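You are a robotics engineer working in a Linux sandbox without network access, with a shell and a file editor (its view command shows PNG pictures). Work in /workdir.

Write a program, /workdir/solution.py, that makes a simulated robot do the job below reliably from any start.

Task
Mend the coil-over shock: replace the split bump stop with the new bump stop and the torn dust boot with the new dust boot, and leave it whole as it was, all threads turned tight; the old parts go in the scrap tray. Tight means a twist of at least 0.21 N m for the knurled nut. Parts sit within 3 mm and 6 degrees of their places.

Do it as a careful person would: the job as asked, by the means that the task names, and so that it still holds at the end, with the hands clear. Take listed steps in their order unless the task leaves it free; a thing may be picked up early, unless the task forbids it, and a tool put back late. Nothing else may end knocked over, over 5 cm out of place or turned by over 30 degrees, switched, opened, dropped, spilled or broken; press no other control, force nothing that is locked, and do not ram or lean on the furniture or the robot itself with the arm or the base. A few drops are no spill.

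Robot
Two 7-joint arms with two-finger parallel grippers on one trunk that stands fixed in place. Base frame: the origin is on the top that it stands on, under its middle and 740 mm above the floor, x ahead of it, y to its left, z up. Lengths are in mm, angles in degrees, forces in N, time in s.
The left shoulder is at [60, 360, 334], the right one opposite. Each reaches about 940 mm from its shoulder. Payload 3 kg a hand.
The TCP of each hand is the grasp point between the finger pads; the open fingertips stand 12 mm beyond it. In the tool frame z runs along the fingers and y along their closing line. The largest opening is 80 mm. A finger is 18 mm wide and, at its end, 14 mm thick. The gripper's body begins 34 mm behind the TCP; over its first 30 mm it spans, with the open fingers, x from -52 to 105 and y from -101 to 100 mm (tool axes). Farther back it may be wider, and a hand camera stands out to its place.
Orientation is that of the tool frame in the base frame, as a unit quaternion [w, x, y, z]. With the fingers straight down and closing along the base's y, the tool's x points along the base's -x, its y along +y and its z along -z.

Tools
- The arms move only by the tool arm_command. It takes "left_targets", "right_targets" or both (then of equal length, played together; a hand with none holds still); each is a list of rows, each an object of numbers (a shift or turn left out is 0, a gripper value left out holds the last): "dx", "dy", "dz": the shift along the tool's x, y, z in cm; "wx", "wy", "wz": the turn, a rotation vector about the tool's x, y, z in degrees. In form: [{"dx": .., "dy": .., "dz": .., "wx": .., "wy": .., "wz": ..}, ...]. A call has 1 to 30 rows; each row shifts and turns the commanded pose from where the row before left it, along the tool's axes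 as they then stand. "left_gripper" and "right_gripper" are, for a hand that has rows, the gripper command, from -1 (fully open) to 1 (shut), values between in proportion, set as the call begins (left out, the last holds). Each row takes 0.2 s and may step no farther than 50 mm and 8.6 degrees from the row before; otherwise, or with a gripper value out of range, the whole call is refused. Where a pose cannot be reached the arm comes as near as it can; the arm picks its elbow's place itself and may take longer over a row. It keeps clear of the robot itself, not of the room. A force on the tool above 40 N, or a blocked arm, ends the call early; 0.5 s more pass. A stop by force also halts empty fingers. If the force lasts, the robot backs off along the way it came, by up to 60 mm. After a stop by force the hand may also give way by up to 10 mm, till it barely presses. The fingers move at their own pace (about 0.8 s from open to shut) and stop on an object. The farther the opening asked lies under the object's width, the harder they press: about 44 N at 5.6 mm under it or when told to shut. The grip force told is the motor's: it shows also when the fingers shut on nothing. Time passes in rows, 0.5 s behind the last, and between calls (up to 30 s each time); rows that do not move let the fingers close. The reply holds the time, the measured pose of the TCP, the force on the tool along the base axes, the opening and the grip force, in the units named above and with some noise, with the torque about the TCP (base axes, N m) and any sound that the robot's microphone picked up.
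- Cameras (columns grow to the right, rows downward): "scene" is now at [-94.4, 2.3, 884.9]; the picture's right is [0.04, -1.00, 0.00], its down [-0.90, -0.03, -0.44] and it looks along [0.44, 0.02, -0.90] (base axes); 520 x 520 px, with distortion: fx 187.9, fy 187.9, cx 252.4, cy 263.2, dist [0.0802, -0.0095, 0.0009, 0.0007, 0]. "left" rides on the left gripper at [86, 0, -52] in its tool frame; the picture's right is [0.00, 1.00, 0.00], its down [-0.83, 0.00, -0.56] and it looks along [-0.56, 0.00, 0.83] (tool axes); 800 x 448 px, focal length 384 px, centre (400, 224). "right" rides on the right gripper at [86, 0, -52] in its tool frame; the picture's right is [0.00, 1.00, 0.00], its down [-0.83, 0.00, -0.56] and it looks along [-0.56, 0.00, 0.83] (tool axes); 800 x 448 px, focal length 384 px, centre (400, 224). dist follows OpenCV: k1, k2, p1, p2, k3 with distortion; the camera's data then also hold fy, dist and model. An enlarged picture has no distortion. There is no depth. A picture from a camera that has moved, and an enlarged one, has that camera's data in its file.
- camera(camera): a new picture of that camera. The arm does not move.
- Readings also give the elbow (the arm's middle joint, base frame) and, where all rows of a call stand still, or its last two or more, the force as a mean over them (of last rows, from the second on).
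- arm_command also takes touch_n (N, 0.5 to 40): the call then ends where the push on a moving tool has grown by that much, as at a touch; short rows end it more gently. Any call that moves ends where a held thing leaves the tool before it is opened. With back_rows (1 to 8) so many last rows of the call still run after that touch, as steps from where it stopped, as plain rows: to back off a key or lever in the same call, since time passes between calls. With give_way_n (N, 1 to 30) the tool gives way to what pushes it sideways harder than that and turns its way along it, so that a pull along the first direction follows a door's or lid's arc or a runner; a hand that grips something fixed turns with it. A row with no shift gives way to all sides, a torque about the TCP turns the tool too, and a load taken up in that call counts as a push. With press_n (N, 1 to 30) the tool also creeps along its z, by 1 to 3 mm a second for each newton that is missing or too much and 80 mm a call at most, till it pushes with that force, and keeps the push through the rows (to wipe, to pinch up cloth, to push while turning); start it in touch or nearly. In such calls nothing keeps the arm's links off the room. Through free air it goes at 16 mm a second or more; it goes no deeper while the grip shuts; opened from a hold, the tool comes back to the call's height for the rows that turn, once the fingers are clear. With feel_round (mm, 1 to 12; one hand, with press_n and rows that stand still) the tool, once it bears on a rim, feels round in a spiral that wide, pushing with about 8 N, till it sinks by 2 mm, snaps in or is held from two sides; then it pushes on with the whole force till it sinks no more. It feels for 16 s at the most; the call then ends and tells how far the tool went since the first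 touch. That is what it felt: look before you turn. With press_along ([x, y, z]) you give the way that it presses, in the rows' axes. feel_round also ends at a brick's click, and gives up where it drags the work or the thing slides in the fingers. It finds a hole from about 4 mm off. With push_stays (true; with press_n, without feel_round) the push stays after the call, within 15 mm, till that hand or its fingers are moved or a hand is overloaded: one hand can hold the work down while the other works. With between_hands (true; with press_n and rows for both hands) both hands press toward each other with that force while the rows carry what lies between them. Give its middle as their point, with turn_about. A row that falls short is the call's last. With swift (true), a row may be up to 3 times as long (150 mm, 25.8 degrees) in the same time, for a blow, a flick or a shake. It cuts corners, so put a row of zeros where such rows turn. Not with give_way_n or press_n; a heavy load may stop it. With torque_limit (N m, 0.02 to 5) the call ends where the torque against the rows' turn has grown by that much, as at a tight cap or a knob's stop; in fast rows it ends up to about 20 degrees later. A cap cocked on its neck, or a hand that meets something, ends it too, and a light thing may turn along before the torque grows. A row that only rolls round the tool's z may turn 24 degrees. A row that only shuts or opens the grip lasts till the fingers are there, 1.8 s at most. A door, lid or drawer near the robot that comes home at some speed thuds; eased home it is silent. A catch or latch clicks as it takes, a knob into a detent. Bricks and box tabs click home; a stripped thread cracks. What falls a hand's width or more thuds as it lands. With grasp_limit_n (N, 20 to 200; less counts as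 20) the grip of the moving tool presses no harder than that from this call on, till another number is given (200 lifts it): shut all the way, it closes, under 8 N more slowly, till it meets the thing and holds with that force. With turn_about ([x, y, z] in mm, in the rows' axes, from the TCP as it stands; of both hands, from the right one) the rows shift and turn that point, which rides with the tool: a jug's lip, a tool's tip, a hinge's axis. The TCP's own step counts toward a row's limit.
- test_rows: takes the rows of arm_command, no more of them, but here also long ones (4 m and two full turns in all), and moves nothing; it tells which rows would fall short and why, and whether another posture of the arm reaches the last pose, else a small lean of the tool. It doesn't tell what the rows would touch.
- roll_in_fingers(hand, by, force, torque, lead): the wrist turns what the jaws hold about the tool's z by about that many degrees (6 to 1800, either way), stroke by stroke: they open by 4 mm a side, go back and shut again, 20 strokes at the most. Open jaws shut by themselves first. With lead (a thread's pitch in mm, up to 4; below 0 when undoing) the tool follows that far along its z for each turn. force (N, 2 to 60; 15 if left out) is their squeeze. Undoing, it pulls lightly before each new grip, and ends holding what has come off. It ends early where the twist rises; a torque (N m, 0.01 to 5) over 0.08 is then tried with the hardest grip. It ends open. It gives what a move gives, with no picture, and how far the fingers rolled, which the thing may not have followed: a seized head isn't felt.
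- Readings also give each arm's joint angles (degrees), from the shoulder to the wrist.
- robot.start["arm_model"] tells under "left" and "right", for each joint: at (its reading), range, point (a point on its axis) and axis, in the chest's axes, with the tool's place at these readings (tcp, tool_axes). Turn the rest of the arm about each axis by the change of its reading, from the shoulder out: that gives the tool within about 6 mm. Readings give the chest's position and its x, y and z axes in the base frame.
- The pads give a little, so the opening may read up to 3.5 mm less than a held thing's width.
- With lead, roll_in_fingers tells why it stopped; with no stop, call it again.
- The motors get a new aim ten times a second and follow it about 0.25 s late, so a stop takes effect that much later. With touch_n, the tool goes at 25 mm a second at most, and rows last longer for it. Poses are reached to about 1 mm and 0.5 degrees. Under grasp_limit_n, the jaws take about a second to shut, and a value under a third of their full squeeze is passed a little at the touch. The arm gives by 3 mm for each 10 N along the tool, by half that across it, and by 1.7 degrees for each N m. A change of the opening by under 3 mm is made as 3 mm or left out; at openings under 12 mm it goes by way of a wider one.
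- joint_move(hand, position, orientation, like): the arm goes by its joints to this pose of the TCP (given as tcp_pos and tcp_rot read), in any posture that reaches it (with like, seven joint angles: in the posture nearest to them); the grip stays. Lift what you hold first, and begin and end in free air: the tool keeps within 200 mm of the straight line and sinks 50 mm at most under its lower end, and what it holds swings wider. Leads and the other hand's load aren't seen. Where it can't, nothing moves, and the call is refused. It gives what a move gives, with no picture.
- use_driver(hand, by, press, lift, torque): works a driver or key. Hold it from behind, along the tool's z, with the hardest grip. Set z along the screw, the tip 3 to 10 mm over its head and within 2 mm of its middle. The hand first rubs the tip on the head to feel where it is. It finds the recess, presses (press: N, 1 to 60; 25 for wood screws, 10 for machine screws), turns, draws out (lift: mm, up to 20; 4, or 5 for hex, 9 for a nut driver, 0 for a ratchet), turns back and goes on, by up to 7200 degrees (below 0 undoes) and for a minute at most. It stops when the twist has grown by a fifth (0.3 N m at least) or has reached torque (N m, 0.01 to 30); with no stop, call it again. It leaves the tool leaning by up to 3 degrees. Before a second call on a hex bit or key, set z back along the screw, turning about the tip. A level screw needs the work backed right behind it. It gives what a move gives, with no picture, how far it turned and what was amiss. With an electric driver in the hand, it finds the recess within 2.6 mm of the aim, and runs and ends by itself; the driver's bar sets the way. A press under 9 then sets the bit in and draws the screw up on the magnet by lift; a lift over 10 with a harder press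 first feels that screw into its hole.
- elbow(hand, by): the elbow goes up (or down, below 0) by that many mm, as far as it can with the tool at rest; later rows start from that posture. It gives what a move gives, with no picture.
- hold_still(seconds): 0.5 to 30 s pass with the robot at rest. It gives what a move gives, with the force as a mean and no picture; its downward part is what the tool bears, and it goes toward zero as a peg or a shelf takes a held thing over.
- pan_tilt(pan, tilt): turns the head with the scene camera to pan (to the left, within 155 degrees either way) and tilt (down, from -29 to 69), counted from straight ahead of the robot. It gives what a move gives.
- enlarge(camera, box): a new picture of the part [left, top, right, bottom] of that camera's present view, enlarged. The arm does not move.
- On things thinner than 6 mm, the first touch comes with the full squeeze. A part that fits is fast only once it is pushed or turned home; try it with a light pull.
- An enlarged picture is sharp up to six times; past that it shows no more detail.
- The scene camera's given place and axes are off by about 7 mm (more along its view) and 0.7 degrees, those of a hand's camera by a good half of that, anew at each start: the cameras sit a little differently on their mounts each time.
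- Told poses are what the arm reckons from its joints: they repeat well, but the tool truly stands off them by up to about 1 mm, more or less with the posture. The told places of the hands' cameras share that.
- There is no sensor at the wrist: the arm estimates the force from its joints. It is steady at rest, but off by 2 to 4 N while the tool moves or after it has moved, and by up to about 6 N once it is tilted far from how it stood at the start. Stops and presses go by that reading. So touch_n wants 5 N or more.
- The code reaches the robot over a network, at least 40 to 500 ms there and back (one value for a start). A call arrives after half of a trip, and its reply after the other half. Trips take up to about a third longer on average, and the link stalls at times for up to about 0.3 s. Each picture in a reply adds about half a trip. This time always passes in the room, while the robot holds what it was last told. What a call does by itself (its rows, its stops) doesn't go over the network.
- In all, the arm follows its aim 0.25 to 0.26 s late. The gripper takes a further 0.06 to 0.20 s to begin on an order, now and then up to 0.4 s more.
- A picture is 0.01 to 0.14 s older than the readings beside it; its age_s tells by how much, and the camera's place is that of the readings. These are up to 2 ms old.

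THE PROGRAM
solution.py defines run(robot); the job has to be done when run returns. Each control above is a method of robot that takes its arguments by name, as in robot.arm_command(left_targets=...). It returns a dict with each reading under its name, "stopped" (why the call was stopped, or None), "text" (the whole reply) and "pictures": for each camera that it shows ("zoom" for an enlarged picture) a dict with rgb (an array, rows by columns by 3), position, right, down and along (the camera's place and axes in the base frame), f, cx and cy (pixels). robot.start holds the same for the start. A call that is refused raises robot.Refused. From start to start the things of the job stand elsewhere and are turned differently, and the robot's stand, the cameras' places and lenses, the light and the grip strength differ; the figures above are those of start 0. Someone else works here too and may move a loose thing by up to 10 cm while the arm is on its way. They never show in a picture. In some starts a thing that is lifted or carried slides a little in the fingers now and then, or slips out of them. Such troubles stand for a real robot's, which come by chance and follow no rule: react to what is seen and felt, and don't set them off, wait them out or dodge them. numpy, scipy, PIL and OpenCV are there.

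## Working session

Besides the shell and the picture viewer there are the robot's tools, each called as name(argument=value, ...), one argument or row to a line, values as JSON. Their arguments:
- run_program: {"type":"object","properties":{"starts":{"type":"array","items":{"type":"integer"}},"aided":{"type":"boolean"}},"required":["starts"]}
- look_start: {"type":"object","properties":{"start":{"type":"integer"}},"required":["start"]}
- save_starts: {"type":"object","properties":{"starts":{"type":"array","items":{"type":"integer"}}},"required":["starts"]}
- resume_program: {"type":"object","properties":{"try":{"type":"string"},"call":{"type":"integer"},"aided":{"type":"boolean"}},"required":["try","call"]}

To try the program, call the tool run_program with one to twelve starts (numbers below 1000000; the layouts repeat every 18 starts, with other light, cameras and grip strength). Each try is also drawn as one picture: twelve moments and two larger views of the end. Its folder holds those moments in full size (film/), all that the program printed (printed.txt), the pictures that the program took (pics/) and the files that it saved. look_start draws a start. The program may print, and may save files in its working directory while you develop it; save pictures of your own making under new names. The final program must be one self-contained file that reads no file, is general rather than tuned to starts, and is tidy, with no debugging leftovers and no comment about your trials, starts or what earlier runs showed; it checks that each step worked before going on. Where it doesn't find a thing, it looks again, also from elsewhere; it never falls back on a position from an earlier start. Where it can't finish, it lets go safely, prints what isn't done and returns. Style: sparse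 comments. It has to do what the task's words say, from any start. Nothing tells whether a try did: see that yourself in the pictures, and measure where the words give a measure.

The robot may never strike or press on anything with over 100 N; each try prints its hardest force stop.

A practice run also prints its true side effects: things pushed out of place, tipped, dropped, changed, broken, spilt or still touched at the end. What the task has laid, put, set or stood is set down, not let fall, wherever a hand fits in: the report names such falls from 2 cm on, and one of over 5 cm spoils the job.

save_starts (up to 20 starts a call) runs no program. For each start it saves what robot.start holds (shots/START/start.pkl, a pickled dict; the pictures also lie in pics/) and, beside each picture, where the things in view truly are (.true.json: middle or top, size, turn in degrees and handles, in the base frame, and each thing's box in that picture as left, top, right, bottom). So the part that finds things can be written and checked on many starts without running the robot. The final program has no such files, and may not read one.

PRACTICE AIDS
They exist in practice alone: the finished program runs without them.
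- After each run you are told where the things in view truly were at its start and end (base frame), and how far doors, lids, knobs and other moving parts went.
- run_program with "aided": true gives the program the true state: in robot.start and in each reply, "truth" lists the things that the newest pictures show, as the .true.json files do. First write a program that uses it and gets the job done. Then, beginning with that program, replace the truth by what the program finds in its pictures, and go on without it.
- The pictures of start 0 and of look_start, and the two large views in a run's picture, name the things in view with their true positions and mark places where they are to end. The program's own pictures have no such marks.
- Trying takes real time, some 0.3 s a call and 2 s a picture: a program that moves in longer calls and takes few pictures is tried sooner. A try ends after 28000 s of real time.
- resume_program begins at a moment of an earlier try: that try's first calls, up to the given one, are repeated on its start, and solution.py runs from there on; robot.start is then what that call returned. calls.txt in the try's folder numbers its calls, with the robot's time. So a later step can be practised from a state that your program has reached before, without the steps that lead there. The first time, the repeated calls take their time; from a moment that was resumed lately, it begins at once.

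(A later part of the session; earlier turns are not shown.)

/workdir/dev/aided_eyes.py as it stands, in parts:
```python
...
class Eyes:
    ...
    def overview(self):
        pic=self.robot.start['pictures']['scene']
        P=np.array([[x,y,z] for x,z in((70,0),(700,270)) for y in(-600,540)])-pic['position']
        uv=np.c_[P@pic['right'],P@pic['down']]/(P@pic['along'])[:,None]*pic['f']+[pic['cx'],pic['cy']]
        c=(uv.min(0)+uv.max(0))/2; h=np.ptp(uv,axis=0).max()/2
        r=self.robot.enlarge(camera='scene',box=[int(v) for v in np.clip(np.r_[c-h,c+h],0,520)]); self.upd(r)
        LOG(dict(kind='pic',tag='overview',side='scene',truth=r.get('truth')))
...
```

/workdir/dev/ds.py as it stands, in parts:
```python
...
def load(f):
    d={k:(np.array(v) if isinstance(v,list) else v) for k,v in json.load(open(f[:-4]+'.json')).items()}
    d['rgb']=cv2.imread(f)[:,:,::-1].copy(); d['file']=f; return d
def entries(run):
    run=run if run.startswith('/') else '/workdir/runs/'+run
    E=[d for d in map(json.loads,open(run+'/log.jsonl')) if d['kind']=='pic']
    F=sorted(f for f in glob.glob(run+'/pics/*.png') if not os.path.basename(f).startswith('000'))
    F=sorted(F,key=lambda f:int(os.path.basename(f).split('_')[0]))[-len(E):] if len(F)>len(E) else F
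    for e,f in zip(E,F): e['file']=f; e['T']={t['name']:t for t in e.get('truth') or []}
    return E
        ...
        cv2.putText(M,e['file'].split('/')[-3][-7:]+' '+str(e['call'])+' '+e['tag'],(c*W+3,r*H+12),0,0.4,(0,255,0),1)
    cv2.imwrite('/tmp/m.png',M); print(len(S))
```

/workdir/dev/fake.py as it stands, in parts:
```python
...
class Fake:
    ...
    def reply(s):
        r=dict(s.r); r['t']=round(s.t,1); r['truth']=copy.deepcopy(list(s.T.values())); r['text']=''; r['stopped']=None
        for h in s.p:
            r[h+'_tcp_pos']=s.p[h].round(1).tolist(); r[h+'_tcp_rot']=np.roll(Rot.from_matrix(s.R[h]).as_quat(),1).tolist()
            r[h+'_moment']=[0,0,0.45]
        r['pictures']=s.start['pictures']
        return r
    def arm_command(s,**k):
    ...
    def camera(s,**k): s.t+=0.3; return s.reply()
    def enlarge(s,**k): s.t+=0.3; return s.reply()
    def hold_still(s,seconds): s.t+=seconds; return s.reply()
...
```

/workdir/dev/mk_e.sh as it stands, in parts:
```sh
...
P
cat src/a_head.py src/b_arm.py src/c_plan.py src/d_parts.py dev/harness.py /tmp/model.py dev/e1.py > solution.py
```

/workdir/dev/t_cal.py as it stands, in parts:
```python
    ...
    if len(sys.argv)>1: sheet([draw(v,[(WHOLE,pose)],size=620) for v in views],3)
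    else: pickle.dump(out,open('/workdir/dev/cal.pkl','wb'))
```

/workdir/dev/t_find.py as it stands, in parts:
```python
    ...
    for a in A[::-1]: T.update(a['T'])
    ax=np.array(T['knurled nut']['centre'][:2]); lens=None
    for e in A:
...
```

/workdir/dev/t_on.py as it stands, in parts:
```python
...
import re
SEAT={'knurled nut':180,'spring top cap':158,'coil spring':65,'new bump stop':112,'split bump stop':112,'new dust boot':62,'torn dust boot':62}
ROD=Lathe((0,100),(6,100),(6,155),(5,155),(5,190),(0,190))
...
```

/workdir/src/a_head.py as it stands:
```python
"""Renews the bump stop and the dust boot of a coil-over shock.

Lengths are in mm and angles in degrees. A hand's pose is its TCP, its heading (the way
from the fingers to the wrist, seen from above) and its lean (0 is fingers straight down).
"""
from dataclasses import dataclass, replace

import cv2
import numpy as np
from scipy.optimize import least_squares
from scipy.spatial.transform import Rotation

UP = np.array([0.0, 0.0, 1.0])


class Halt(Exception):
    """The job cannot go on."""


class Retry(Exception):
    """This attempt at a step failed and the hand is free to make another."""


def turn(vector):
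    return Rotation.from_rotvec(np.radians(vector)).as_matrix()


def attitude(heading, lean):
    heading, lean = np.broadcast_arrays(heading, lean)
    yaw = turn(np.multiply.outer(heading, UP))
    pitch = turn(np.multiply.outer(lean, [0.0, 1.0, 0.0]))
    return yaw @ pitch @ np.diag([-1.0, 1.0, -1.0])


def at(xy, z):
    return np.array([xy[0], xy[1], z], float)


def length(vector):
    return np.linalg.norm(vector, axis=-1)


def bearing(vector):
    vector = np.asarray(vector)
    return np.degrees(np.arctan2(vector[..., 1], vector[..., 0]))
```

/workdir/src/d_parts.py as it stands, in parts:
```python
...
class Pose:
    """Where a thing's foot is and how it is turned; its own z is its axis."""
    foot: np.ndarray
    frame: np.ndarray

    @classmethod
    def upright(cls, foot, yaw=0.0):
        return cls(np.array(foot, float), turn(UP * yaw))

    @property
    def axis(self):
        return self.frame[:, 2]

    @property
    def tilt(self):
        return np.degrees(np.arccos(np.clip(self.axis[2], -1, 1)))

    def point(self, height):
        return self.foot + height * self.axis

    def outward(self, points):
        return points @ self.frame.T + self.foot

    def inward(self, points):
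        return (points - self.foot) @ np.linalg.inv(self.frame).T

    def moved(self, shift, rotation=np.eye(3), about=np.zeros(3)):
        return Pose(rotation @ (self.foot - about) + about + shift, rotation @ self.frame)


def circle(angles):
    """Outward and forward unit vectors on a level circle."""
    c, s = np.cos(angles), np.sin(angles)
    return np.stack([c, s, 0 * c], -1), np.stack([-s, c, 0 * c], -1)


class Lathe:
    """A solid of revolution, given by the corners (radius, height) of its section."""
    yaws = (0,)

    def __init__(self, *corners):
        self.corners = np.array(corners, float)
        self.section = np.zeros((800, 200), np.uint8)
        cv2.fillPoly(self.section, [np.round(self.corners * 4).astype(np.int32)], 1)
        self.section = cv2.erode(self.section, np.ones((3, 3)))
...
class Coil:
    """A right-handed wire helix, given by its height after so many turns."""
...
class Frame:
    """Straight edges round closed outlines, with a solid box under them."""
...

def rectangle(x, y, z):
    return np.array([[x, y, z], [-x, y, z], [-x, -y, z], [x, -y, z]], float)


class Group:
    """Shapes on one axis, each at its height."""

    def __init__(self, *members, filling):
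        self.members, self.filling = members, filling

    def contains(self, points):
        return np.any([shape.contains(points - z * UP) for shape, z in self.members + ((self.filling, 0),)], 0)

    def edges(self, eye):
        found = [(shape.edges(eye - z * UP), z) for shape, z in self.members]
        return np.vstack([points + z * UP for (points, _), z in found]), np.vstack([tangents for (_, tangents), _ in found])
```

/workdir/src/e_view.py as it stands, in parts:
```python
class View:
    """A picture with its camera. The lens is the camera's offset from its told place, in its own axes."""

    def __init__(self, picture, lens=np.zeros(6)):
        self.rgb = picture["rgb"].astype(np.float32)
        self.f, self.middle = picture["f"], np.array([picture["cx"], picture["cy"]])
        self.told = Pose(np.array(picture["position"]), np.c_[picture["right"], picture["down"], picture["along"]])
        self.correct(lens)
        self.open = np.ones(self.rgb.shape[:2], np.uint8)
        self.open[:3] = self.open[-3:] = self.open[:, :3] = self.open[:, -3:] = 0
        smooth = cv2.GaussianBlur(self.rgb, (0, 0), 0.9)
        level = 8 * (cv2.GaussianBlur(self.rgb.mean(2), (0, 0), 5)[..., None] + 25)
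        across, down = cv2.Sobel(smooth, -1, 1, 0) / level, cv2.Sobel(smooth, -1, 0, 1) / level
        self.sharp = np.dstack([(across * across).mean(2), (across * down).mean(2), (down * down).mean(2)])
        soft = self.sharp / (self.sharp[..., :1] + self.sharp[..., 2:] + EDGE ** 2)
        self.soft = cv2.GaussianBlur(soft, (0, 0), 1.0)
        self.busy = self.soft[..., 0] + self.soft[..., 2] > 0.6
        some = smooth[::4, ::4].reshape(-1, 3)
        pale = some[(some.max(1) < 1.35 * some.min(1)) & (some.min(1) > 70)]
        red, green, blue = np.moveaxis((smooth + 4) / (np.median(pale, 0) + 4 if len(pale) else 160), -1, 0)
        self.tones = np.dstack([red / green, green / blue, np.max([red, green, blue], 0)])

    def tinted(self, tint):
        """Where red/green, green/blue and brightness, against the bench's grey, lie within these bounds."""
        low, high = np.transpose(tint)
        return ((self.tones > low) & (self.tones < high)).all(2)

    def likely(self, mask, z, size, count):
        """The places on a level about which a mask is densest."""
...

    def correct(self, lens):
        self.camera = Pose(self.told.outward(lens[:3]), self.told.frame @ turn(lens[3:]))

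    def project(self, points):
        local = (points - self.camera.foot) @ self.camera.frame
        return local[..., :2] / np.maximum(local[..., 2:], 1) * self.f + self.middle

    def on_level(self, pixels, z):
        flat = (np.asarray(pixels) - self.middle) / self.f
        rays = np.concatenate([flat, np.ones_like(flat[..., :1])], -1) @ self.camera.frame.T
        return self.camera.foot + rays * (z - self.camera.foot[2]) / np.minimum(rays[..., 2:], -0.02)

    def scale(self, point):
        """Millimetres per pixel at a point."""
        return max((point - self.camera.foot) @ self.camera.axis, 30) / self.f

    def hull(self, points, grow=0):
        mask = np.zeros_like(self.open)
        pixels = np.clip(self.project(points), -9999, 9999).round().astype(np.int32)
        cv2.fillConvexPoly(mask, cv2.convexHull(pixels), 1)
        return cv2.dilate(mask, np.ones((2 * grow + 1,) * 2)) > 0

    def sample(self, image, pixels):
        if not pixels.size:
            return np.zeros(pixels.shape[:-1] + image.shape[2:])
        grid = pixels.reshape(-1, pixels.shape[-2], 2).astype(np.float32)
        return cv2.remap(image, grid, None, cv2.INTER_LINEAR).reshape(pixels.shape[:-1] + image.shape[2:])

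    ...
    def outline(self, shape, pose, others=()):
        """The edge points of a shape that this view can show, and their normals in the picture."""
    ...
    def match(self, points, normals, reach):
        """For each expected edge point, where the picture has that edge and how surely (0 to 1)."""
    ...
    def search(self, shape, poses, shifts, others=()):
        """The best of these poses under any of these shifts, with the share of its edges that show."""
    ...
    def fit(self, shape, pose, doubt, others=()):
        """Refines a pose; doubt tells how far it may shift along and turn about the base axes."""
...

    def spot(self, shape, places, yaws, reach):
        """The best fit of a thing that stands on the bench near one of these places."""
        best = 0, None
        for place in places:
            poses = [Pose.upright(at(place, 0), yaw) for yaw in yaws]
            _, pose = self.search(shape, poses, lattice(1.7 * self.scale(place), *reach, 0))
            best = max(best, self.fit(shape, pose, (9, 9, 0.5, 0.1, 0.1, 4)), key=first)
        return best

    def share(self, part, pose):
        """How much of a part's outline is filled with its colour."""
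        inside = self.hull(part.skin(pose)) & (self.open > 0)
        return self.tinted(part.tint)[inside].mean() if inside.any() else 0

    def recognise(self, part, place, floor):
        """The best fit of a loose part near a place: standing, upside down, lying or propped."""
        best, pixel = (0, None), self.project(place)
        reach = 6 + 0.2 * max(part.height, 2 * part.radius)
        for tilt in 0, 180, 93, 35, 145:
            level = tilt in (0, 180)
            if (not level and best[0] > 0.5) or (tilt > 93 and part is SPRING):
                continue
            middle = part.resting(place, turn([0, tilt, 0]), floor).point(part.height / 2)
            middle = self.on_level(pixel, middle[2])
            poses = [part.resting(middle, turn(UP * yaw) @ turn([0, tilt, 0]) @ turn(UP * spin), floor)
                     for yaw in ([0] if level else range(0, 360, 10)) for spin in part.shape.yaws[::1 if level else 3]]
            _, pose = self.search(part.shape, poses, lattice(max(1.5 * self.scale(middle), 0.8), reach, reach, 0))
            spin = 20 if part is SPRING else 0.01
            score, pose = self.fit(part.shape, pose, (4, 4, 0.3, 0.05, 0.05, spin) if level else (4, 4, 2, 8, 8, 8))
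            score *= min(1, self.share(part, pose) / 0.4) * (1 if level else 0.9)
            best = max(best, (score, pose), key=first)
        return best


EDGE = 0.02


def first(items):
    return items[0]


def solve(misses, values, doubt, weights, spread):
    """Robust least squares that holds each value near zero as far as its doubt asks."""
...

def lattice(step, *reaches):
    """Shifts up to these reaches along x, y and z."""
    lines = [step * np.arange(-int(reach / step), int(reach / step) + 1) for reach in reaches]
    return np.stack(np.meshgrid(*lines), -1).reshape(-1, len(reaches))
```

```bash
cd /workdir; mkdir -p dev/src_old && cp src/* dev/src_old/
python3 - <<'P'
import re
def sub(f,a,b,n=1):
    s=open(f).read(); assert s.count(a)>=1,(f,a); open(f,'w').write(s.replace(a,b) if n==0 else s.replace(a,b,n))
sub('src/a_head.py','from dataclasses import dataclass, replace\n','from copy import copy\nfrom dataclasses import dataclass, replace\n')
sub('src/a_head.py','from scipy.optimize import least_squares\n','')
sub('src/a_head.py','''A hand's pose is its TCP, its heading (the way
from the fingers to the wrist, seen from above) and its lean (0 is fingers straight down).''','''A hand's stance is five numbers: its TCP, its heading
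(the way from the fingers to the wrist, seen from above) and its lean (0 is fingers straight down).''')
sub('src/a_head.py','''def length(vector):''','''def stances(tcps, headings, leans):
    return np.stack(np.broadcast_arrays(*np.moveaxis(tcps, -1, 0), headings, leans), -1).astype(float)


def first(items):
    return items[0]


def length(vector):''')
sub('src/e_view.py','''def first(items):
    return items[0]


''','')
sub('src/e_view.py','EDGE = 0.02\n\n\n','')
P
cat > src/b_arm.py <<'E'
class Arm:
    """One arm: its kinematics, its commanded pose and its moves."""

    def __init__(self, robot, side):
        self.robot, self.side = robot, side
        self.sign = 1 if side == "left" else -1
        model, chest = robot.start["arm_model"][side], np.array(robot.start["chest position"])
        self.zero, self.limits = np.array(model["at"]), np.array(model["range"])
        self.pivots, self.axes = np.array(model["point"]) + chest, np.array(model["axis"])
        self.zero_tcp, self.zero_tool = np.array(model["tcp"]) + chest, np.array(model["tool_axes"]).T
        self.shoulder = self.pivots[0, :2]
        self.lens, self.shock = np.zeros(6), None
        self.in_the_way = np.zeros((0, 3))
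        self.note(robot.start)
        self.aim, self.aim_tool = self.tcp, self.tool
        self.heading, self.lean = float(bearing(-self.tool[:, 0])), 0.0

    @property
    def stance(self):
        return stances(self.aim, self.heading, self.lean)

    def note(self, reply):
        w, x, y, z = reply[self.side + "_tcp_rot"]
        self.tool = Rotation.from_quat([x, y, z, w]).as_matrix()
        self.tcp = np.array(reply[self.side + "_tcp_pos"], float)
        self.twist = reply[self.side + "_moment"][2]
        self.width = reply[self.side + "_width"]
        self.joints = np.array(reply[self.side + "_joint angles"], float)
        return reply["stopped"] or ""

    def forward(self, joints):
        rot, shift = np.tile(np.eye(3), (len(joints), 1, 1)), np.zeros((len(joints), 3))
        pivots, axes = [], []
        for i, (pivot, axis) in enumerate(zip(self.pivots, self.axes)):
            pivots.append(rot @ pivot + shift)
            axes.append(rot @ axis)
            rot = rot @ turn(np.outer(joints[:, i] - self.zero[i], axis))
            shift = pivots[-1] - rot @ pivot
        return rot @ self.zero_tcp + shift, rot @ self.zero_tool, np.stack(pivots, 1), np.stack(axes, 1)

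    def inverse(self, wanted):
        """Elbow-up joint angles for many stances, and how far each stays from the joint limits."""
        tcps, headings, leans = wanted[:, :3], wanted[:, 3], wanted[:, 4]
        azimuth = bearing(tcps[:, :2] - self.shoulder)
        joints = np.tile([0.0, 20, 0, 115, 0, 80, 0], (len(tcps), 1))
        joints[:, 0], joints[:, 6] = -self.sign * azimuth, self.sign * (headings - azimuth)
        tools, (low, high) = attitude(headings, leans), self.limits.T
        for step in range(22):
            tcp, tool, pivots, axes = self.forward(joints)
            spin = Rotation.from_matrix(tools @ tool.transpose(0, 2, 1)).as_rotvec()
            error = np.hstack([(tcps - tcp) / 300, spin])
            jac = np.concatenate([np.cross(axes, tcp[:, None] - pivots) / 300, axes], 2).transpose(0, 2, 1)
            ease = -0.3 * ((2 * joints - low - high) / (high - low)) ** 7
            ease[:, 2] -= 0.3 * np.radians(joints[:, 2])
            ease *= step < 17
            rest = error[..., None] - jac @ ease[..., None]
            solved = np.linalg.solve(jac @ jac.transpose(0, 2, 1) + 1e-3 * np.eye(6), rest)
            change = np.degrees((jac.transpose(0, 2, 1) @ solved)[..., 0] + ease)
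            change /= np.maximum(1, np.abs(change).max(1, keepdims=True) / 25)
            joints = np.clip(joints + change, low, high)
        spare = np.minimum(joints - low, high - joints).min(1)
        return joints, np.where(length(error) < 0.005, spare, -1)

    def headings(self, xy, step=10):
        """The headings that the wrist can take over a place."""
        return bearing(xy[:2] - self.shoulder) + self.sign * np.arange(-190, 101, step)

    def path(self, start, end, pace, extra_swing=0):
        """Stances from one to another, on an arc about the shoulder."""
        ends = np.array([start, end])
        offsets = ends[:, :2] - self.shoulder
        ends[:, 0], ends[:, 1] = length(offsets), np.radians(bearing(offsets))
        change = ends[1] - ends[0]
        way = length(change[:3] * [1, ends[:, 0].max(), 1])
        count = int(max(way / pace, (length(change[3:]) + extra_swing) / 8)) + 1
        steps = np.r_[0.5 + np.arange(count), count] if count > 3 else 1 + np.arange(count)
        path = ends[0] + np.outer(steps / count, change)
        path[:, :2] = self.shoulder + path[:, :1] * np.c_[np.cos(path[:, 1]), np.sin(path[:, 1])]
        return path

    def command(self, rows, opening=None, **options):
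        if opening is not None:
            options[self.side + "_gripper"] = float(np.clip(1 - opening / 40, -1, 1))
        rows = [{key: float(value) for key, value in row.items()} for row in rows]
        return self.note(self.robot.arm_command(**{self.side + "_targets": rows}, **options))

    def move(self, goal, pace=45, **options):
        """Goes to a stance or to a bare TCP; returns why the arm stopped short, or an empty string."""
        end = np.r_[goal, self.stance[len(goal):]]
        askew = Rotation.from_matrix(self.aim_tool @ attitude(self.heading, self.lean).T).as_rotvec(degrees=True)
        path = self.path(self.stance, end, pace, length(askew))
        tools = turn(np.linspace(askew, 0, len(path) + 1)[1:]) @ attitude(path[:, 3], path[:, 4])
        rows, tcp, tool = [], self.aim, self.aim_tool
        for next_tcp, next_tool in zip(path[:, :3], tools):
            spin = Rotation.from_matrix(tool.T @ next_tool).as_rotvec(degrees=True)
            rows.append(dict(zip(("dx", "dy", "dz", "wx", "wy", "wz"), np.r_[tool.T @ (next_tcp - tcp) / 10, spin])))
            tcp, tool = next_tcp, next_tool
        for start in range(0, len(rows), 30):
            stopped = self.command(rows[start:start + 30], **options)
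            if stopped:
                break
        if stopped:
            nearest = np.argmin(length(path[:, :3] - self.tcp) + 100 * length(tools - self.tool).sum(1))
            self.heading, self.lean = path[nearest, 3:]
            if "row's line" in stopped and length(end[:2] - self.aim[:2]) < 2:
                self.aim, self.aim_tool = at(end, self.tcp[2]), tool
            else:
                self.adopt(1)
        else:
            self.aim, self.aim_tool, self.heading, self.lean = tcp, tool, *end[3:]
            if length(self.tcp - tcp) > 1.5:
                self.note(self.robot.hold_still(seconds=0.5))
            self.adopt(0.35 if length(self.tcp - tcp) < 1.5 else 1)
        return stopped

    def adopt(self, share):
        """Rows count from the commanded pose, which the arm does not tell: keep it near the measured one."""
        spin = Rotation.from_matrix(self.tool @ self.aim_tool.T).as_rotvec(degrees=True)
        self.aim = self.aim + share * (self.tcp - self.aim)
        self.aim_tool = turn(share * spin) @ self.aim_tool

    def roll(self, angle, lead=0.0, pace=24, **options):
        """Turns the upright hand about the vertical, rising by lead a turn; a positive angle undoes a thread."""
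        count = int(abs(angle) / pace) + 1
        stopped = self.command([{"wz": -angle / count, "dz": -lead * angle / count / 3600}] * count, **options)
        if stopped:
            angle = np.sign(angle) * ((np.sign(angle) * (bearing(-self.tool[:, 0]) - self.heading) + 20) % 360 - 20)
        self.heading += angle
        self.aim, self.aim_tool = self.aim + UP * lead * angle / 360, turn(UP * angle) @ self.aim_tool
        if stopped or "press_n" in options:
            self.adopt(1)
        return stopped

    def tug(self):
        """Pulls lightly upward; tells whether the hand rose freely, and goes back if it did not."""
        before = self.tcp[2]
        self.command([{"dz": -0.15}] * 2)
        if self.tcp[2] - before > 2:
            self.aim = self.aim + 3 * UP
            return True
        self.command([{"dz": 0.3}])
        return False

    def feel_in(self, force):
        """Presses down and feels round till what is held sinks."""
        self.command([{"dx": 0}] * 5, press_n=force, feel_round=2, press_along=(-self.tool[2]).tolist())
        self.adopt(1)

    def grip(self, opening, **options):
        self.command([{"dx": 0}], opening, **options)


E
cat > src/c_plan.py <<'E'
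@dataclass
class Block:
    """An upright obstacle: a box with rounded edges whose near face may slope back."""
    centre: np.ndarray
    top: float
    half: tuple = (0, 0)
    radius: float = 0
    yaw: float = 0
    slope: float = 0

    def distance(self, points):
        local = (points - at(self.centre, 0)) @ turn(UP * self.yaw)
        x, y, z = np.moveaxis(local, -1, 0)
        front = (self.slope * z - x - self.half[0]) / np.hypot(1, self.slope)
        along, across = np.maximum(front, x - self.half[0]), np.abs(y) - self.half[1]
        side = np.hypot(np.maximum(along, 0), np.maximum(across, 0)) + np.minimum(np.maximum(along, across), 0)
        side, above = side - self.radius, z - self.top
        return np.hypot(np.maximum(side, 0), np.maximum(above, 0)) + np.minimum(np.maximum(side, above), 0)


ROBOT_BLOCKS = [
    Block(np.array([0, 0]), 75, radius=52),
    Block(np.array([10, 0]), 112, half=(66, 30)),
    Block(np.array([-50, 0]), 900, half=(75, 35)),
    Block(np.array([25, 360]), 420, half=(30, 10), radius=90),
    Block(np.array([25, -360]), 420, half=(30, 10), radius=90),
]


def box_points(*spans):
    """Points on the faces of a box."""
    lines = [np.linspace(a, b, int(abs(b - a) / 17) + 2) for a, b in spans]
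    points = np.stack(np.meshgrid(*lines), -1).reshape(-1, 3)
    return points[np.any([np.isin(points[:, i], span) for i, span in enumerate(spans)], 0)]


def finger_points(opening):
    """The corners of the two fingers, in the tool frame."""
    section = (0, 11), (14, 11), (0, -8), (18, -8), (28, -22), (36, -36)
    return np.array([[[x, side * (opening / 2 + y), z] for x in (-9, 9) for y, z in section] for side in (-1, 1)])


PALM = np.vstack([
    box_points((-18, 18), (-101, 101), (-37, -38)), box_points((-29, 29), (-101, 101), (-75, -105)),
    box_points((-52, -28), (-15, 15), (-48, -84)), box_points((76, 113), (-22, 22), (-53, -87)),
    np.linspace((28, 0, -90), (85, 0, -70), 5), ring(50, -105, 12), ring(72, -120, 12), ring(72, -160, 12),
])


def link_points(pivots):
    """Centres of balls of 65 mm radius that cover an arm from its elbow to its wrist."""
    elbow, wrist, flange = pivots[:, 3], pivots[:, 5], pivots[:, 6]
    return np.stack([elbow + s * (wrist - elbow) for s in np.linspace(0, 1, 6)] + [(wrist + flange) / 2], 1)


def depth(points, lean):
    """How far below the TCP these points of the tool frame reach at a lean."""
    return -(points @ attitude(0, lean)[2]).min()


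def clearance(arm, wanted, points, blocks):
    """For each stance, the least room round the hand's points and the wrist; very low where out of reach."""
    joints, spare = arm.inverse(wanted)
    tcps = wanted[:, :3]
    points = tcps[:, None] + np.vstack([points, PALM]) @ attitude(wanted[:, 3], wanted[:, 4]).transpose(0, 2, 1)
    links = link_points(arm.forward(joints)[2])
    room = np.minimum(4 * points[:, -len(PALM):, 2].min(1), links[..., 2].min(1) - 65)
    for block in blocks + ROBOT_BLOCKS:
        near = block.distance(tcps) < 260
        if near.any():
            room[near] = np.minimum(room[near], block.distance(points[near]).min(1))
        room = np.minimum(room, block.distance(links[:, 3:]).min(1) - 65)
    for ball in arm.in_the_way:
        room = np.minimum(room, np.minimum(length(points - ball).min(1), length(links - ball).min(1) - 50) - 110)
    return np.where(spare > 6, np.minimum(room, 2 * spare), -100)


E
python3 - <<'P'
def sub(f,a,b):
    s=open(f).read(); assert s.count(a)==1,(f,a,s.count(a)); open(f,'w').write(s.replace(a,b))
f='/workdir/src/d_parts.py'
s=open(f).read()
i=s.index('def circle'); j=s.index('class Lathe')
circ=s[i:j]; s=s[:i]+s[j:]
i=s.index('def rectangle'); j=s.index('class Group')
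rect=s[i:j]; s=s[:i]+s[j:]
s=s.replace('''    def point(self, height):''','''    @property
    def yaw(self):
        return bearing(self.frame[:, 0])

    def point(self, height):''')
s=s.rstrip()+'\n\n\n'
open(f,'w').write(s)
h=open('/workdir/src/a_head.py').read().rstrip()+'\n\n\n'+circ+'''def ring(radius, z, count):
    return radius * circle(np.linspace(0, 2 * np.pi, count, endpoint=False))[0] + z * UP


'''+rect+'''def lattice(step, *reaches):
    """Shifts up to these reaches along each axis."""
    lines = [step * np.arange(-int(reach / step), int(reach / step) + 1) for reach in reaches]
    return np.stack(np.meshgrid(*lines), -1).reshape(-1, len(reaches))


def solve(misses, values, doubt, weights, spread):
    """Robust least squares that holds each value near zero as far as its doubt asks."""
    slopes = np.stack([misses(values + 0.01 * unit) - misses(values) for unit in np.eye(len(values))], 1) / 0.01
    for _ in range(5):
        now = misses(values)
        weighted = slopes.T * weights / (1 + (now / spread) ** 2) ** 2 / 4
        values = values - np.linalg.solve(weighted @ slopes + np.diag(doubt ** -2), weighted @ now + values / doubt ** 2)
    return values


'''
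open('/workdir/src/a_head.py','w').write(h)
P
cat > src/d_z_models.py <<'E'
@dataclass(frozen=True)
class Part:
    """A part of the shock. Seat is where its foot sits on the shock; other heights count from its foot.

    It is gripped at grip with that lean when it stands, and at waist when it does not.
    A force of 0 means that it is too soft to be squeezed.
    """
    name: str
    shape: object
    tint: tuple
    height: float
    radius: float
    seat: float
    grip: float
    waist: float
    width: float
    lean: float
    force: float
    soft: bool = False

    @property
    def size(self):
        return max(self.height, 2 * self.radius)

    @property
    def opening(self):
        return min(80, self.width + 22)

    def skin(self, pose):
        return pose.outward(np.vstack([ring(r, z, 24) for r, z in self.shape.corners]))

    def middle(self, pose):
        return pose.point(self.height / 2)

    def block(self, pose):
        half = self.height / 2 * length(pose.axis[:2]), 0
        return Block(self.middle(pose), self.skin(pose)[:, 2].max(), half, self.radius, bearing(pose.axis))

    def resting(self, xy, frame, floor):
        """The pose in which it touches the floor with its middle over xy."""
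        pose = Pose(at(xy, 0) - frame[:, 2] * self.height / 2, frame)
        return pose.moved(UP * (floor - self.skin(pose)[:, 2].min()))


# Tints are bounds on red/green, green/blue and brightness, against the grey of the bench.
ANY = 0, 99
RED = (1.45, 99), (0.7, 1.2), ANY
BLUE = ANY, (0, 0.72), ANY
PALE = (0.85, 1.15), (0.85, 1.15), (0.6, 99)

NUT = Part("knurled nut", Lathe((5.2, 0), (10.4, 0.6), (10.4, 5), (14.7, 5.5), (14.7, 15.3), (6.15, 16)),
           tint=((0.85, 1.2), (0.8, 1.05), (0, 0.85)),
           height=16, radius=15, seat=180, grip=13.5, waist=10.5, width=30, lean=0, force=25)
CAP = Part("spring top cap", Lathe((5.3, 0), (22.5, 0.5), (22.5, 5), (29, 6), (29, 12), (28, 13), (18, 13.9),
                                   (18, 18), (13.5, 19), (14, 20.8), (5.3, 21)),
           tint=((0.85, 1.3), (0.8, 1.8), ANY),
           height=21, radius=29, seat=158, grip=18.5, waist=10, width=57.5, lean=0, force=30)
SPRING = Part("coil spring", Coil(26, 2.75, (0, 0.8, 5.7, 6.5), (3, 3.5, 94.5, 95)), tint=RED,
              height=98, radius=29, seat=65, grip=97, waist=86, width=58, lean=0, force=25)
OLD_BOOT = Part("torn dust boot", Lathe((0, 0), (19, 0), (29, 0), (29, 3), (22, 3), (22, 83.5), (20.7, 87), (7.8, 87), (0, 87)),
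                tint=((0.9, 1.3), (0.9, 1.15), (0.2, 0.75)),
                height=87, radius=29, seat=62, grip=73, waist=70, width=44, lean=43, force=20)
OLD_STOP = Part("split bump stop", Lathe((7, 0), (14.5, 0), (16, 1.5), (16, 9), (13, 10.5), (15, 12.5), (15, 17),
                                         (11.6, 18.5), (12.9, 20.5), (12, 26), (6.5, 26)),
                tint=((1.15, 1.9), (1.15, 1.9), (0, 0.75)),
                height=26, radius=16, seat=112, grip=17, waist=11, width=32, lean=42, force=20)
NEW_BOOT = replace(OLD_BOOT, name="new dust boot", tint=((0.85, 1.2), (0.8, 1.05), (0, 0.55)), force=0, soft=True)
NEW_STOP = replace(OLD_STOP, name="new bump stop", tint=((1.0, 1.35), (1.55, 99), (0.3, 99)), grip=19, soft=True)

ROD_TIP = 190
PITCH = 1.5
COLUMN = (33, 64), (17, 112), (6, ROD_TIP)  # radius and top of the spring seat, the damper and the rod
ROD = Lathe((0, 100), (6, 100), (6, 155), (5, 155), (5, ROD_TIP), (0, ROD_TIP))
PLATE = Frame(rectangle(45, 60, 0), rectangle(45, 60, 8), *(rectangle(33, 48, 13)[:, None] + ring(4.2, 0, 12)), box=(45, 60, 8))
WHOLE = Group((PLATE, 0), (CAP.shape, CAP.seat), (NUT.shape, NUT.seat),
              filling=Lathe((0, 8), (22, 8), (22, 50), (33, 50), (33, 66), (30, 66), (30, 160), (0, 160)))
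TRAY = Frame(rectangle(87, 77, 35), rectangle(82, 72, 35), spacing=6)
LEAFLET = Frame([(-96, -210, 0), (-96, 210, 0), (57, 210, 265), (57, -210, 265)], spacing=8)


E
python3 - <<'P'
f='/workdir/src/e_view.py'
s=open(f).read()
s=s[:s.index('    def spot(self')]
s=s.replace('''    """A picture with its camera. The lens is the camera's offset from its told place, in its own axes."""
''','''    """A picture with its camera. The lens is the camera's offset from its told place, in its own axes."""
    EDGE = 0.02
''').replace('+ EDGE **','+ self.EDGE **')
s=s.replace('''        self.rgb = picture["rgb"].astype(np.float32)
''','''        self.picture, self.rgb = picture, picture["rgb"].astype(np.float32)
''')
s=s.replace('''    def tinted(self, tint):
        """Where red/green, green/blue and brightness, against the bench's grey, lie within these bounds."""
''','''    def correct(self, lens):
        self.camera = Pose(self.told.outward(lens[:3]), self.told.frame @ turn(lens[3:]))

    def coarse(self, point, scale):
        """This view, shrunk till a pixel spans so many millimetres at a point."""
        factor = min(1, self.scale(point) / scale)
        rgb, shown = (cv2.resize(image, None, fx=factor, fy=factor, interpolation=cv2.INTER_AREA) for image in (self.rgb, self.open))
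        cx, cy = (self.middle + 0.5) * factor - 0.5
        view = View({**self.picture, "rgb": rgb, "f": self.f * factor, "cx": cx, "cy": cy})
        view.camera, view.open = self.camera, view.open & shown
        return view

    def without(self, solids):
        """This view, blind to whatever these clouds of points cover."""
        view = copy(self)
        view.open = self.open.copy()
        for points in solids:
            view.open[self.hull(points, 3)] = 0
        return view

    def tinted(self, tint):
''')
s=s.replace('''    def correct(self, lens):
        self.camera = Pose(self.told.outward(lens[:3]), self.told.frame @ turn(lens[3:]))

    def project''','''    def project''')
s=s.replace('''        pixels = np.clip(self.project(points), -9999, 9999).round().astype(np.int32)
        cv2.fillConvexPoly(mask, cv2.convexHull(pixels), 1)
''','''        ahead = points[self.camera.inward(points)[:, 2] > 10]
        if len(ahead):
            cv2.fillConvexPoly(mask, cv2.convexHull(self.project(ahead).round().astype(np.int32)), 1)
''')
s+='''    def spot(self, shape, places, yaws, reach):
        """The best fit of a large thing that stands on the bench near one of these places."""
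        best = 0, None
        for place in places:
            coarse = self.coarse(place, 2)
            poses = [Pose.upright(at(place, 0), yaw) for yaw in yaws]
            _, pose = coarse.search(shape, poses, lattice(1.7 * coarse.scale(place), *reach, 0))
            best = max(best, self.fit(shape, pose, (9, 9, 0.5, 0.1, 0.1, 4)), key=first)
        return best

    def shows(self, points):
        """The share of these points that lie in the open part of the picture."""
        return self.sample(self.open, self.project(points)).mean()

    def filled(self, part, pose):
        """How well a part's outline is filled with its tint, from 0 to 1."""
        inside = self.hull(part.skin(pose)) & (self.open > 0)
        return min(1, self.tinted(part.tint)[inside].mean() / 0.4) if inside.any() else 0

    def recognise(self, part, place, floor):
        """The best fit of a loose part near a place: standing, upside down, lying or propped."""
        best, pixel = (0, None), self.project(place)
        coarse = self.coarse(place, part.size / 55)
        reach = 6 + 0.2 * part.size
        shifts = lattice(1.5 * coarse.scale(place), reach, reach, 0)
        for tilt, trust in (0, 1), (180, 0.9), (93, 0.9), (35, 0.8), (145, 0.8):
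            level = tilt in (0, 180)
            if best[0] > 0.75 * trust or (tilt > 93 and part.height > 60):
                continue
            middle = self.on_level(pixel, part.middle(part.resting(place, turn([0, tilt, 0]), floor))[2])
            poses = [part.resting(middle, turn(UP * yaw) @ turn([0, tilt, 0]) @ turn(UP * spin), floor)
                     for yaw in ([0] if level else range(0, 360, 12)) for spin in part.shape.yaws[::1 if level else 4]]
            leads = sorted((coarse.search(part.shape, [pose], shifts) for pose in poses), key=first)
            doubt = (4, 4, 0.3, 0.05, 0.05, 20 if part is SPRING else 0.01) if level else (4, 4, 2, 8, 8, 8)
            for _, pose in leads[-3:]:
                score, pose = self.fit(part.shape, coarse.fit(part.shape, pose, doubt)[1], doubt)
                score *= trust * self.filled(part, pose) * min(1, 2 * self.shows(part.skin(pose)))
                best = max(best, (score, pose), key=first)
        return best


'''
open(f,'w').write(s)
P
cat > src/f_bench.py <<'E'
class Bench:
    """What is known of the things on the bench, and the looks that tell it."""

    def __init__(self, robot):
        self.robot = robot
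        self.head, self.head_shift = View(robot.start["pictures"]["scene"]), np.zeros(3)
        self.shock = self.tray = self.leaflet = self.overview = None
        self.places, self.false_leads = {}, []

    def rod(self, height):
        return self.shock.foot + UP * height

    def height(self, part):
        """How high on the shock a part sits; 0 if it is elsewhere."""
        offset = self.places[part].foot - self.shock.foot if part in self.places else 0 * UP
        return offset[2] if length(offset[:2]) < 8 and offset[2] > 40 else 0

    def in_tray(self, points):
        return (np.abs(self.tray.inward(points)[..., :2]) < (82, 72)).all(-1)

    def floor(self, point):
        on_plate = (np.abs(self.shock.inward(point)[:2]) < (45, 60)).all()
        return 8 if on_plate else 4 if self.in_tray(point) else 0

    def bare(self, spots):
        """Which of these spots the overview showed as plain bench."""
        plain = (self.overview.tinted(PALE) & ~self.overview.busy).astype(np.float32)
        return self.overview.sample(plain, self.overview.project(spots[:, None] + lattice(12, 48, 48, 0))).mean(1) > 0.9

    def blocks(self, but=None, shock=True):
        if self.shock is None:
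            return []
        blocks = [part.block(pose) for part, pose in self.places.items() if part is not but and (shock or not self.height(part))]
        if shock:
            blocks += [Block(self.shock.foot, top, radius=radius) for radius, top in COLUMN]
            blocks.append(Block(self.shock.foot, 14, (45, 60), yaw=self.shock.yaw))
        for x, y, half in (84.5, 0, (3, 77)), (-84.5, 0, (3, 77)), (0, 74.5, (87, 3)), (0, -74.5, (87, 3)):
            blocks.append(Block(self.tray.outward(at((x, y), 0)), 35, half, yaw=self.tray.yaw))
        return blocks + [Block(self.leaflet.foot, 268, (97, 210), 5, self.leaflet.yaw, 0.55)]

    def solids(self, but):
        """Clouds of points that cover the known things."""
        column = [np.vstack([ring(radius, 8, 12), ring(radius, top, 12)]) + self.shock.foot for radius, top in COLUMN]
        others = [part.skin(pose) for part, pose in self.places.items() if part is not but]
        return column + others + [self.leaflet.outward(LEAFLET.points)]

    def head_view(self, points):
        """An enlarged picture from the head that takes in these points."""
        pixels = self.head.project(points)
        middle, half = (pixels.min(0) + pixels.max(0)) / 2, np.ptp(pixels, axis=0).max() / 2
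        box = np.clip(np.r_[middle - half, middle + half], 0, len(self.head.rgb))
        view = View(self.robot.enlarge(camera="scene", box=box.astype(int).tolist())["pictures"]["zoom"])
        view.camera = view.camera.moved(self.head_shift)
        return view

    def hand_view(self, arm):
        view = View(self.robot.camera(camera=arm.side)["pictures"][arm.side], arm.lens)
        return view.without(arm.tcp + finger_points(arm.width) @ arm.tool.T)

    def survey(self):
        """Finds the tray, the leaflet and, the first time, the shock."""
        for tilt in None, 66, 56:
            if tilt:
                self.robot.pan_tilt(pan=0, tilt=tilt)
                self.head = View(self.robot.camera(camera="scene")["pictures"]["scene"])
            view = self.head_view(np.array([[x, y, z] for x, z in ((70, 0), (700, 270)) for y in (-600, 560)]))
            found = {
                "shock": (1, self.shock) if self.shock else
                view.spot(WHOLE, view.likely(view.tinted(BLUE), 8, 90, 4), range(-90, 90, 6), (36, 36)),
                "scrap tray": view.spot(TRAY, view.likely(view.tinted(RED), 20, 150, 2), range(0, 180, 4), (24, 24)),
                "leaflet": view.spot(LEAFLET, view.likely(view.tinted(PALE) & view.busy, 133, 250, 2), range(-40, 41, 2), (70, 130)),
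            }
            missing = [name for name, (score, _) in found.items() if score < 0.42]
            if not missing:
                self.shock, self.tray, self.leaflet = (pose for _, pose in found.values())
                self.overview = view
                return
        raise Halt("could not find the " + " and the ".join(missing))

    def calibrate(self, arm, views):
        """Solves views of the whole shock for the hand camera's offset and the shock's place as this arm reckons it."""
        def shock(values):
            return self.shock.moved(values[6:9], turn(UP * values[9]), self.shock.foot)

        def matched(view, pose, reach):
            points, normals = view.outline(WHOLE, pose)
            return view, pose.inward(points), normals, *view.match(points, normals, reach)

        def misses(values):
            for view in views:
                view.correct(values[:6])
            return np.concatenate([((view.project(shock(values).outward(points)) - targets) * normals).sum(1)
                                   for view, points, normals, targets, _ in found])

        def solved(values, spreads):
            sure = np.concatenate([match[4] for match in found])
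            for spread in spreads:
                values = solve(misses, values, np.r_[4, 4, 8, 0.6, 0.6, 0.6, 20, 20, 1, 3], sure, spread)
            return np.mean(sure * np.exp(-(misses(values) / 1.2) ** 2)), values

        values, found = np.zeros(10), []
        for view in views:
            _, pose = view.search(WHOLE, [shock(values)], lattice(0.9, 9, 9, 9) if found else lattice(1.5, 30, 30, 9))
            found.append(matched(view, view.fit(WHOLE, pose, (4, 4, 4, 0.6, 0.6, 2))[1], 2))
            _, values = solved(values, (20, 4, 1))
        for reach in 3, 2:
            found = [matched(view, shock(values), reach) for view in views]
            score, values = solved(values, (0.7,))
        if score > 0.5:
            arm.lens, arm.shock = values[:6], shock(values)

    def settle_on(self, shock):
        """Moves all that the head has seen by the error with which it saw the shock."""
        self.head_shift = at(shock.foot - self.shock.foot, 0)
        self.shock, self.tray, self.leaflet = shock, self.tray.moved(self.head_shift), self.leaflet.moved(self.head_shift)
        self.overview.camera = self.overview.camera.moved(self.head_shift)

    def see_tray(self, view):
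        score, pose = view.without(self.solids(None)).spot(TRAY, [self.tray.foot], self.tray.yaw + np.arange(-6, 7, 3), (20, 20))
        if score > 0.4:
            self.tray = pose
        return score > 0.4

    def see_on_rod(self, view, part):
        """Looks for a part anywhere between its seat and the rod's tip."""
        hiding = [(ROD, self.shock)]
        heights = np.arange(-2, ROD_TIP + 1 - part.seat, 0.6)
        shifts = (lattice(0.6, 1.2, 1.2, 0)[:, None] + np.outer(heights, UP)).reshape(-1, 3)
        _, pose = view.search(part.shape, [Pose.upright(self.rod(part.seat), yaw) for yaw in part.shape.yaws], shifts, hiding)
        score, pose = view.fit(part.shape, Pose(self.rod(pose.foot[2] - self.shock.foot[2]), pose.frame),
                               (0.5, 0.5, 3, 0.5, 0.5, 20 if part is SPRING else 0.01), hiding)
        return score * view.filled(part, pose), pose

    def sight(self, view, part):
        """The best fit of a loose part in a view: where it was last seen, else where its tint shows."""
        view = view.without(self.solids(part))
        known = [part.middle(self.places[part])] if part in self.places else []
        leads = [place for place in view.likely(view.tinted(part.tint) & view.busy, part.height / 2, part.size, 10)
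                 if all(length(place - last) < 140 for last in known) and self.could_hold(place)]
        best = 0, None
        for place in known + leads[:3]:
            best = max(best, view.recognise(part, place, self.floor(place)), key=first)
            if best[0] > 0.55:
                break
        return best

    def could_hold(self, place):
        offset = place - self.shock.foot
        return (offset[0] < 380 and abs(offset[1]) < 600 and place[0] > 20
                and all(block.distance(place) > 0 for block in ROBOT_BLOCKS)
                and all(length(place - lead) > 30 for lead in self.false_leads))
E
cat > dev/vl.py <<'E'
import sys; sys.path.insert(0,'/workdir/dev')
import glob as _g, time, pickle, re, types
for _f in sorted(_g.glob('/workdir/src/[a-f]*.py')): exec(compile(open(_f).read(),_f,'exec'))
from ds import entries,load
np.set_printoptions(suppress=True,precision=2,linewidth=200)
E
sed -n '/^def draw/,$p' dev/src_old/../vl.py >/dev/null
cat >> dev/vl.py <<'E'
def draw(view,items,scale=2,box=None,gamma=0.6,text='',size=None):
    im=(255*(view.rgb/255)**gamma).astype(np.uint8)[:,:,::-1]
    P=[view.project(view.outline(*it)[0]) for it in items]
    if box is None:
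        A=np.vstack(P) if P and len(np.vstack(P)) else np.array([[0,0],im.shape[1::-1]])
        c=(A.min(0)+A.max(0))/2; h=np.ptp(A,axis=0).max()/2*1.15+8; box=np.r_[c-h,c+h]
    if size: scale=size/(box[2]-box[0])
    W,H=int(round((box[2]-box[0])*scale)),int(round((box[3]-box[1])*scale))
    out=cv2.warpAffine(im,np.array([[scale,0,-box[0]*scale],[0,scale,-box[1]*scale]],float),(W,H),flags=cv2.INTER_CUBIC)
    for p in P:
        for q in (p-box[:2])*scale: cv2.circle(out,tuple(int(v) for v in np.round(q*8)),6,(0,255,0),-1,cv2.LINE_AA,3)
    cv2.putText(out,text,(2,12),0,0.42,(255,0,255),1)
    return out
def sheet(ims,cols,f='/tmp/m.png'):
    H=max(i.shape[0] for i in ims);W=max(i.shape[1] for i in ims)
    M=np.zeros((-(-len(ims)//cols)*H,cols*W,3),np.uint8)
    for k,i in enumerate(ims):
        r,c=divmod(k,cols); M[r*H:r*H+i.shape[0],c*W:c*W+i.shape[1]]=i
    cv2.imwrite(f,M)
RUNS=['023_start1','023_start2','023_start3','023_start4']+['025_start%d'%i for i in (5,6,7,8,9,10,11,12,13,14,16,17)]
CAL=pickle.load(open('/workdir/dev/cal.pkl','rb'))
PARTS={p.name:p for p in(NUT,CAP,SPRING,OLD_BOOT,OLD_STOP,NEW_BOOT,NEW_STOP)}
def mk(e,lens=np.zeros(6)):
    v=View(load(e['file']),np.array(lens))
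    return v if e['side']=='scene' else v.without(np.array(e['tcp'])+finger_points(e['width'])@np.array(e['tool']).T)
def truth_pose(T,name): return Pose.upright(np.array(T[name]['centre'])-UP*PARTS[name].height/2)
def true_bench(T,base):
    b=Bench.__new__(Bench); b.shock=Pose.upright(base); b.false_leads=[]
    b.tray=Pose.upright(at(T['w scrap']['top'],0),T['w scrap']['yaw']); b.leaflet=Pose.upright(at(T['leaflet']['centre'],0),T['leaflet']['yaw']+90)
    b.places={p:truth_pose(T,n) for n,p in PARTS.items() if n in T}
    return b
def history(r):
    A=entries(r); T={}
    for a in A[::-1]: T.update(a['T'])
    for e in A:
        T={**T,**e['T']}; yield e,T
E
cat > dev/t_ov.py <<'E'
exec(open('/workdir/dev/vl.py').read())
for r in RUNS:
    e,T=next(history(r)); t=time.time(); view=mk(e)
    S=view.spot(WHOLE, view.likely(view.tinted(BLUE), 8, 90, 4), range(-90, 90, 6), (36, 36))
    R=view.spot(TRAY, view.likely(view.tinted(RED), 20, 150, 2), range(0, 180, 4), (24, 24))
    L=view.spot(LEAFLET, view.likely(view.tinted(PALE) & view.busy, 133, 250, 2), range(-40, 41, 2), (70, 130))
    d=S[1].foot[:2]-T['knurled nut']['centre'][:2]
    print(r,'shock',d,'%.1f s%.2f'%(S[1].yaw,S[0]),'tray',R[1].foot[:2]-T['w scrap']['top'][:2]-d,'%.1f s%.2f'%((R[1].yaw-T['w scrap']['yaw']+90)%180-90,R[0]),
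      'leaf',L[1].foot[:2]-T['leaflet']['centre'][:2]-d,'%.1f s%.2f'%(L[1].yaw-T['leaflet']['yaw']-90,L[0]),'%.1f'%(time.time()-t))
E
python3 dev/t_ov.py
```

```text
023_start1 shock [ 2.43 11.45] -0.2 s0.70 tray [-1.06  0.05] 0.1 s0.57 leaf [182.31 -53.33] -0.1 s0.34 5.3
023_start2 shock [-4.25  0.18] -0.2 s0.72 tray [ 2.9  -3.71] -0.3 s0.58 leaf [-0.41 -1.9 ] -0.3 s0.68 5.7
023_start3 shock [-7.91 -4.27] -0.3 s0.68 tray [-1.6 -1.8] -0.5 s0.52 leaf [186.1  -78.33] 2.3 s0.34 5.4
023_start4 shock [-1.34 -0.78] -0.5 s0.72 tray [ 0.6  -1.05] -0.1 s0.57 leaf [176.19   6.44] -1.9 s0.36 5.3
025_start5 shock [-14.36  13.96] -0.4 s0.68 tray [-2.06 -2.95] -1.0 s0.55 leaf [-9.79 -1.24] -1.1 s0.52 5.2
025_start6 shock [0.31 9.52] 0.0 s0.69 tray [-4.02  0.98] 0.7 s0.52 leaf [190.04 -75.69] 2.8 s0.34 5.2
025_start7 shock [1.62 1.34] -0.0 s0.66 tray [-2.53  0.38] 0.9 s0.60 leaf [183.16  54.87] -3.9 s0.32 5.1
025_start8 shock [20.29 -3.4 ] -0.0 s0.66 tray [-2.02 -5.87] 0.4 s0.52 leaf [185.02 -54.55] 0.8 s0.33 5.1
025_start9 shock [ 2.85 -9.6 ] 0.8 s0.64 tray [-4.17  2.87] -0.5 s0.49 leaf [-30.62   3.49] 0.3 s0.38 5.8
025_start10 shock [-4.12  3.14] 0.8 s0.60 tray [-4.43 -1.2 ] 0.2 s0.56 leaf [-26.89   5.05] 1.2 s0.33 5.7
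025_start11 shock [-0.79  0.28] -0.3 s0.69 tray [-0.61  0.1 ] -1.1 s0.53 leaf [172.98 -50.23] -1.1 s0.34 5.7
025_start12 shock [-2.2   4.01] -0.0 s0.64 tray [-1.9   1.56] -0.1 s0.58 leaf [180.35 -38.74] -1.1 s0.36 5.1
025_start13 shock [-7.49  8.04] -0.0 s0.64 tray [-2.61 -0.07] -0.3 s0.56 leaf [-4.08 -0.53] -1.1 s0.63 5.5
025_start14 shock [ 3.21 -2.58] 0.3 s0.65 tray [-5.84 -3.62] -0.6 s0.54 leaf [174.84  10.87] -5.4 s0.26 5.7
025_start16 shock [14.18 -2.59] -1.2 s0.64 tray [-2.37 -0.85] 0.4 s0.51 leaf [-1.67  1.36] -0.5 s0.55 4.9
025_start17 shock [ 5.06 -7.56] -0.1 s0.69 tray [-2.51 -2.69] -0.3 s0.52 leaf [185.01 -87.95] 2.5 s0.31 5.2
```

```bash
cd /workdir; cat > /tmp/t.py <<'E'
exec(open('/workdir/dev/vl.py').read())
ims=[]
for r in RUNS:
    e,T=next(history(r)); view=mk(e)
    S=view.spot(WHOLE, [np.array(T['knurled nut']['centre'])], [0], (36, 36)); d=at(S[1].foot[:2]-T['knurled nut']['centre'][:2],0)
    L=Pose.upright(at(T['leaflet']['centre'],0)+d,T['leaflet']['yaw']+90)
    s,p=view.fit(LEAFLET,L,(9, 9, 0.5, 0.1, 0.1, 4))
    c=view.likely(view.tinted(PALE) & view.busy, 133, 250, 3)
    print(r,L.foot[:2]-S[1].foot[:2],'%.0f'%(L.yaw-S[1].yaw),'%.2f'%s,(p.foot-L.foot)[:2],[(q-L.foot)[:2].round() for q in c])
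    ims.append(draw(view,[(LEAFLET,L)],size=400,gamma=1))
sheet(ims[:8],4)
E
python3 /tmp/t.py
```

```text
023_start1 [ 269. -107.] -4 0.63 [ 2.24 -3.12] [array([-87.,  28.]), array([162.,  52.]), array([  54., -179.])]
023_start2 [ 239. -174.] 7 0.68 [-0.38 -1.83] [array([43., -7.]), array([-170.,  125.]), array([-173., -133.])]
023_start3 [ 257. -244.] 6 0.59 [ 0.9  -0.56] [array([133.,  11.]), array([-110.,   71.]), array([ -38., -172.])]
023_start4 [ 271. -142.] 0 0.66 [-3.36 -1.84] [array([-92.,  26.]), array([157.,   2.]), array([  16., -205.])]
025_start5 [ 245. -184.] -10 0.42 [-0.44 -1.64] [array([-78.,  22.]), array([171.,  46.]), array([  63., -185.])]
025_start6 [ 266. -250.] 4 0.68 [5.4  2.23] [array([131.,   3.]), array([-109.,   75.]), array([ -49., -171.])]
025_start7 [ 273. -178.] -2 0.58 [-1.2   0.24] [array([140.,  24.]), array([-109.,   48.]), array([  -1., -183.])]
025_start8 [256. -95.] -3 0.65 [0.8  1.76] [array([-113.,   41.]), array([148.,  35.]), array([  16., -178.])]
025_start9 [ 284. -250.] -1 0.54 [ 5.98 -1.03] [array([233., -15.]), array([-100.,   72.]), array([  20., -150.])]
025_start10 [ 206. -269.] -12 0.47 [5.46 1.38] [array([152.,   8.]), array([-94.,  53.]), array([ -10., -184.])]
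025_start11 [ 243. -195.] 3 0.65 [ 0.85 -3.83] [array([128.,  26.]), array([-121.,   50.]), array([ -13., -181.])]
025_start12 [ 273. -107.] 1 0.61 [ 3.47 -2.74] [array([156.,  63.]), array([-93.,  27.]), array([-579.,  312.])]
025_start13 [ 269. -261.] 0 0.64 [-3.96 -0.55] [array([-75.,  20.]), array([174.,  -4.]), array([-567.,  515.])]
025_start14 [ 252. -194.] -3 0.59 [-2.53  3.09] [array([139.,  37.]), array([-110.,   61.]), array([  -2., -170.])]
025_start16 [ 248. -223.] -8 0.55 [-1.34  1.34] [array([161., -14.]), array([-76.,  85.]), array([ -40., -164.])]
025_start17 [ 264. -167.] 1 0.54 [0.21 0.29] [array([146.,   8.]), array([-121.,   86.]), array([ -46., -154.])]
```

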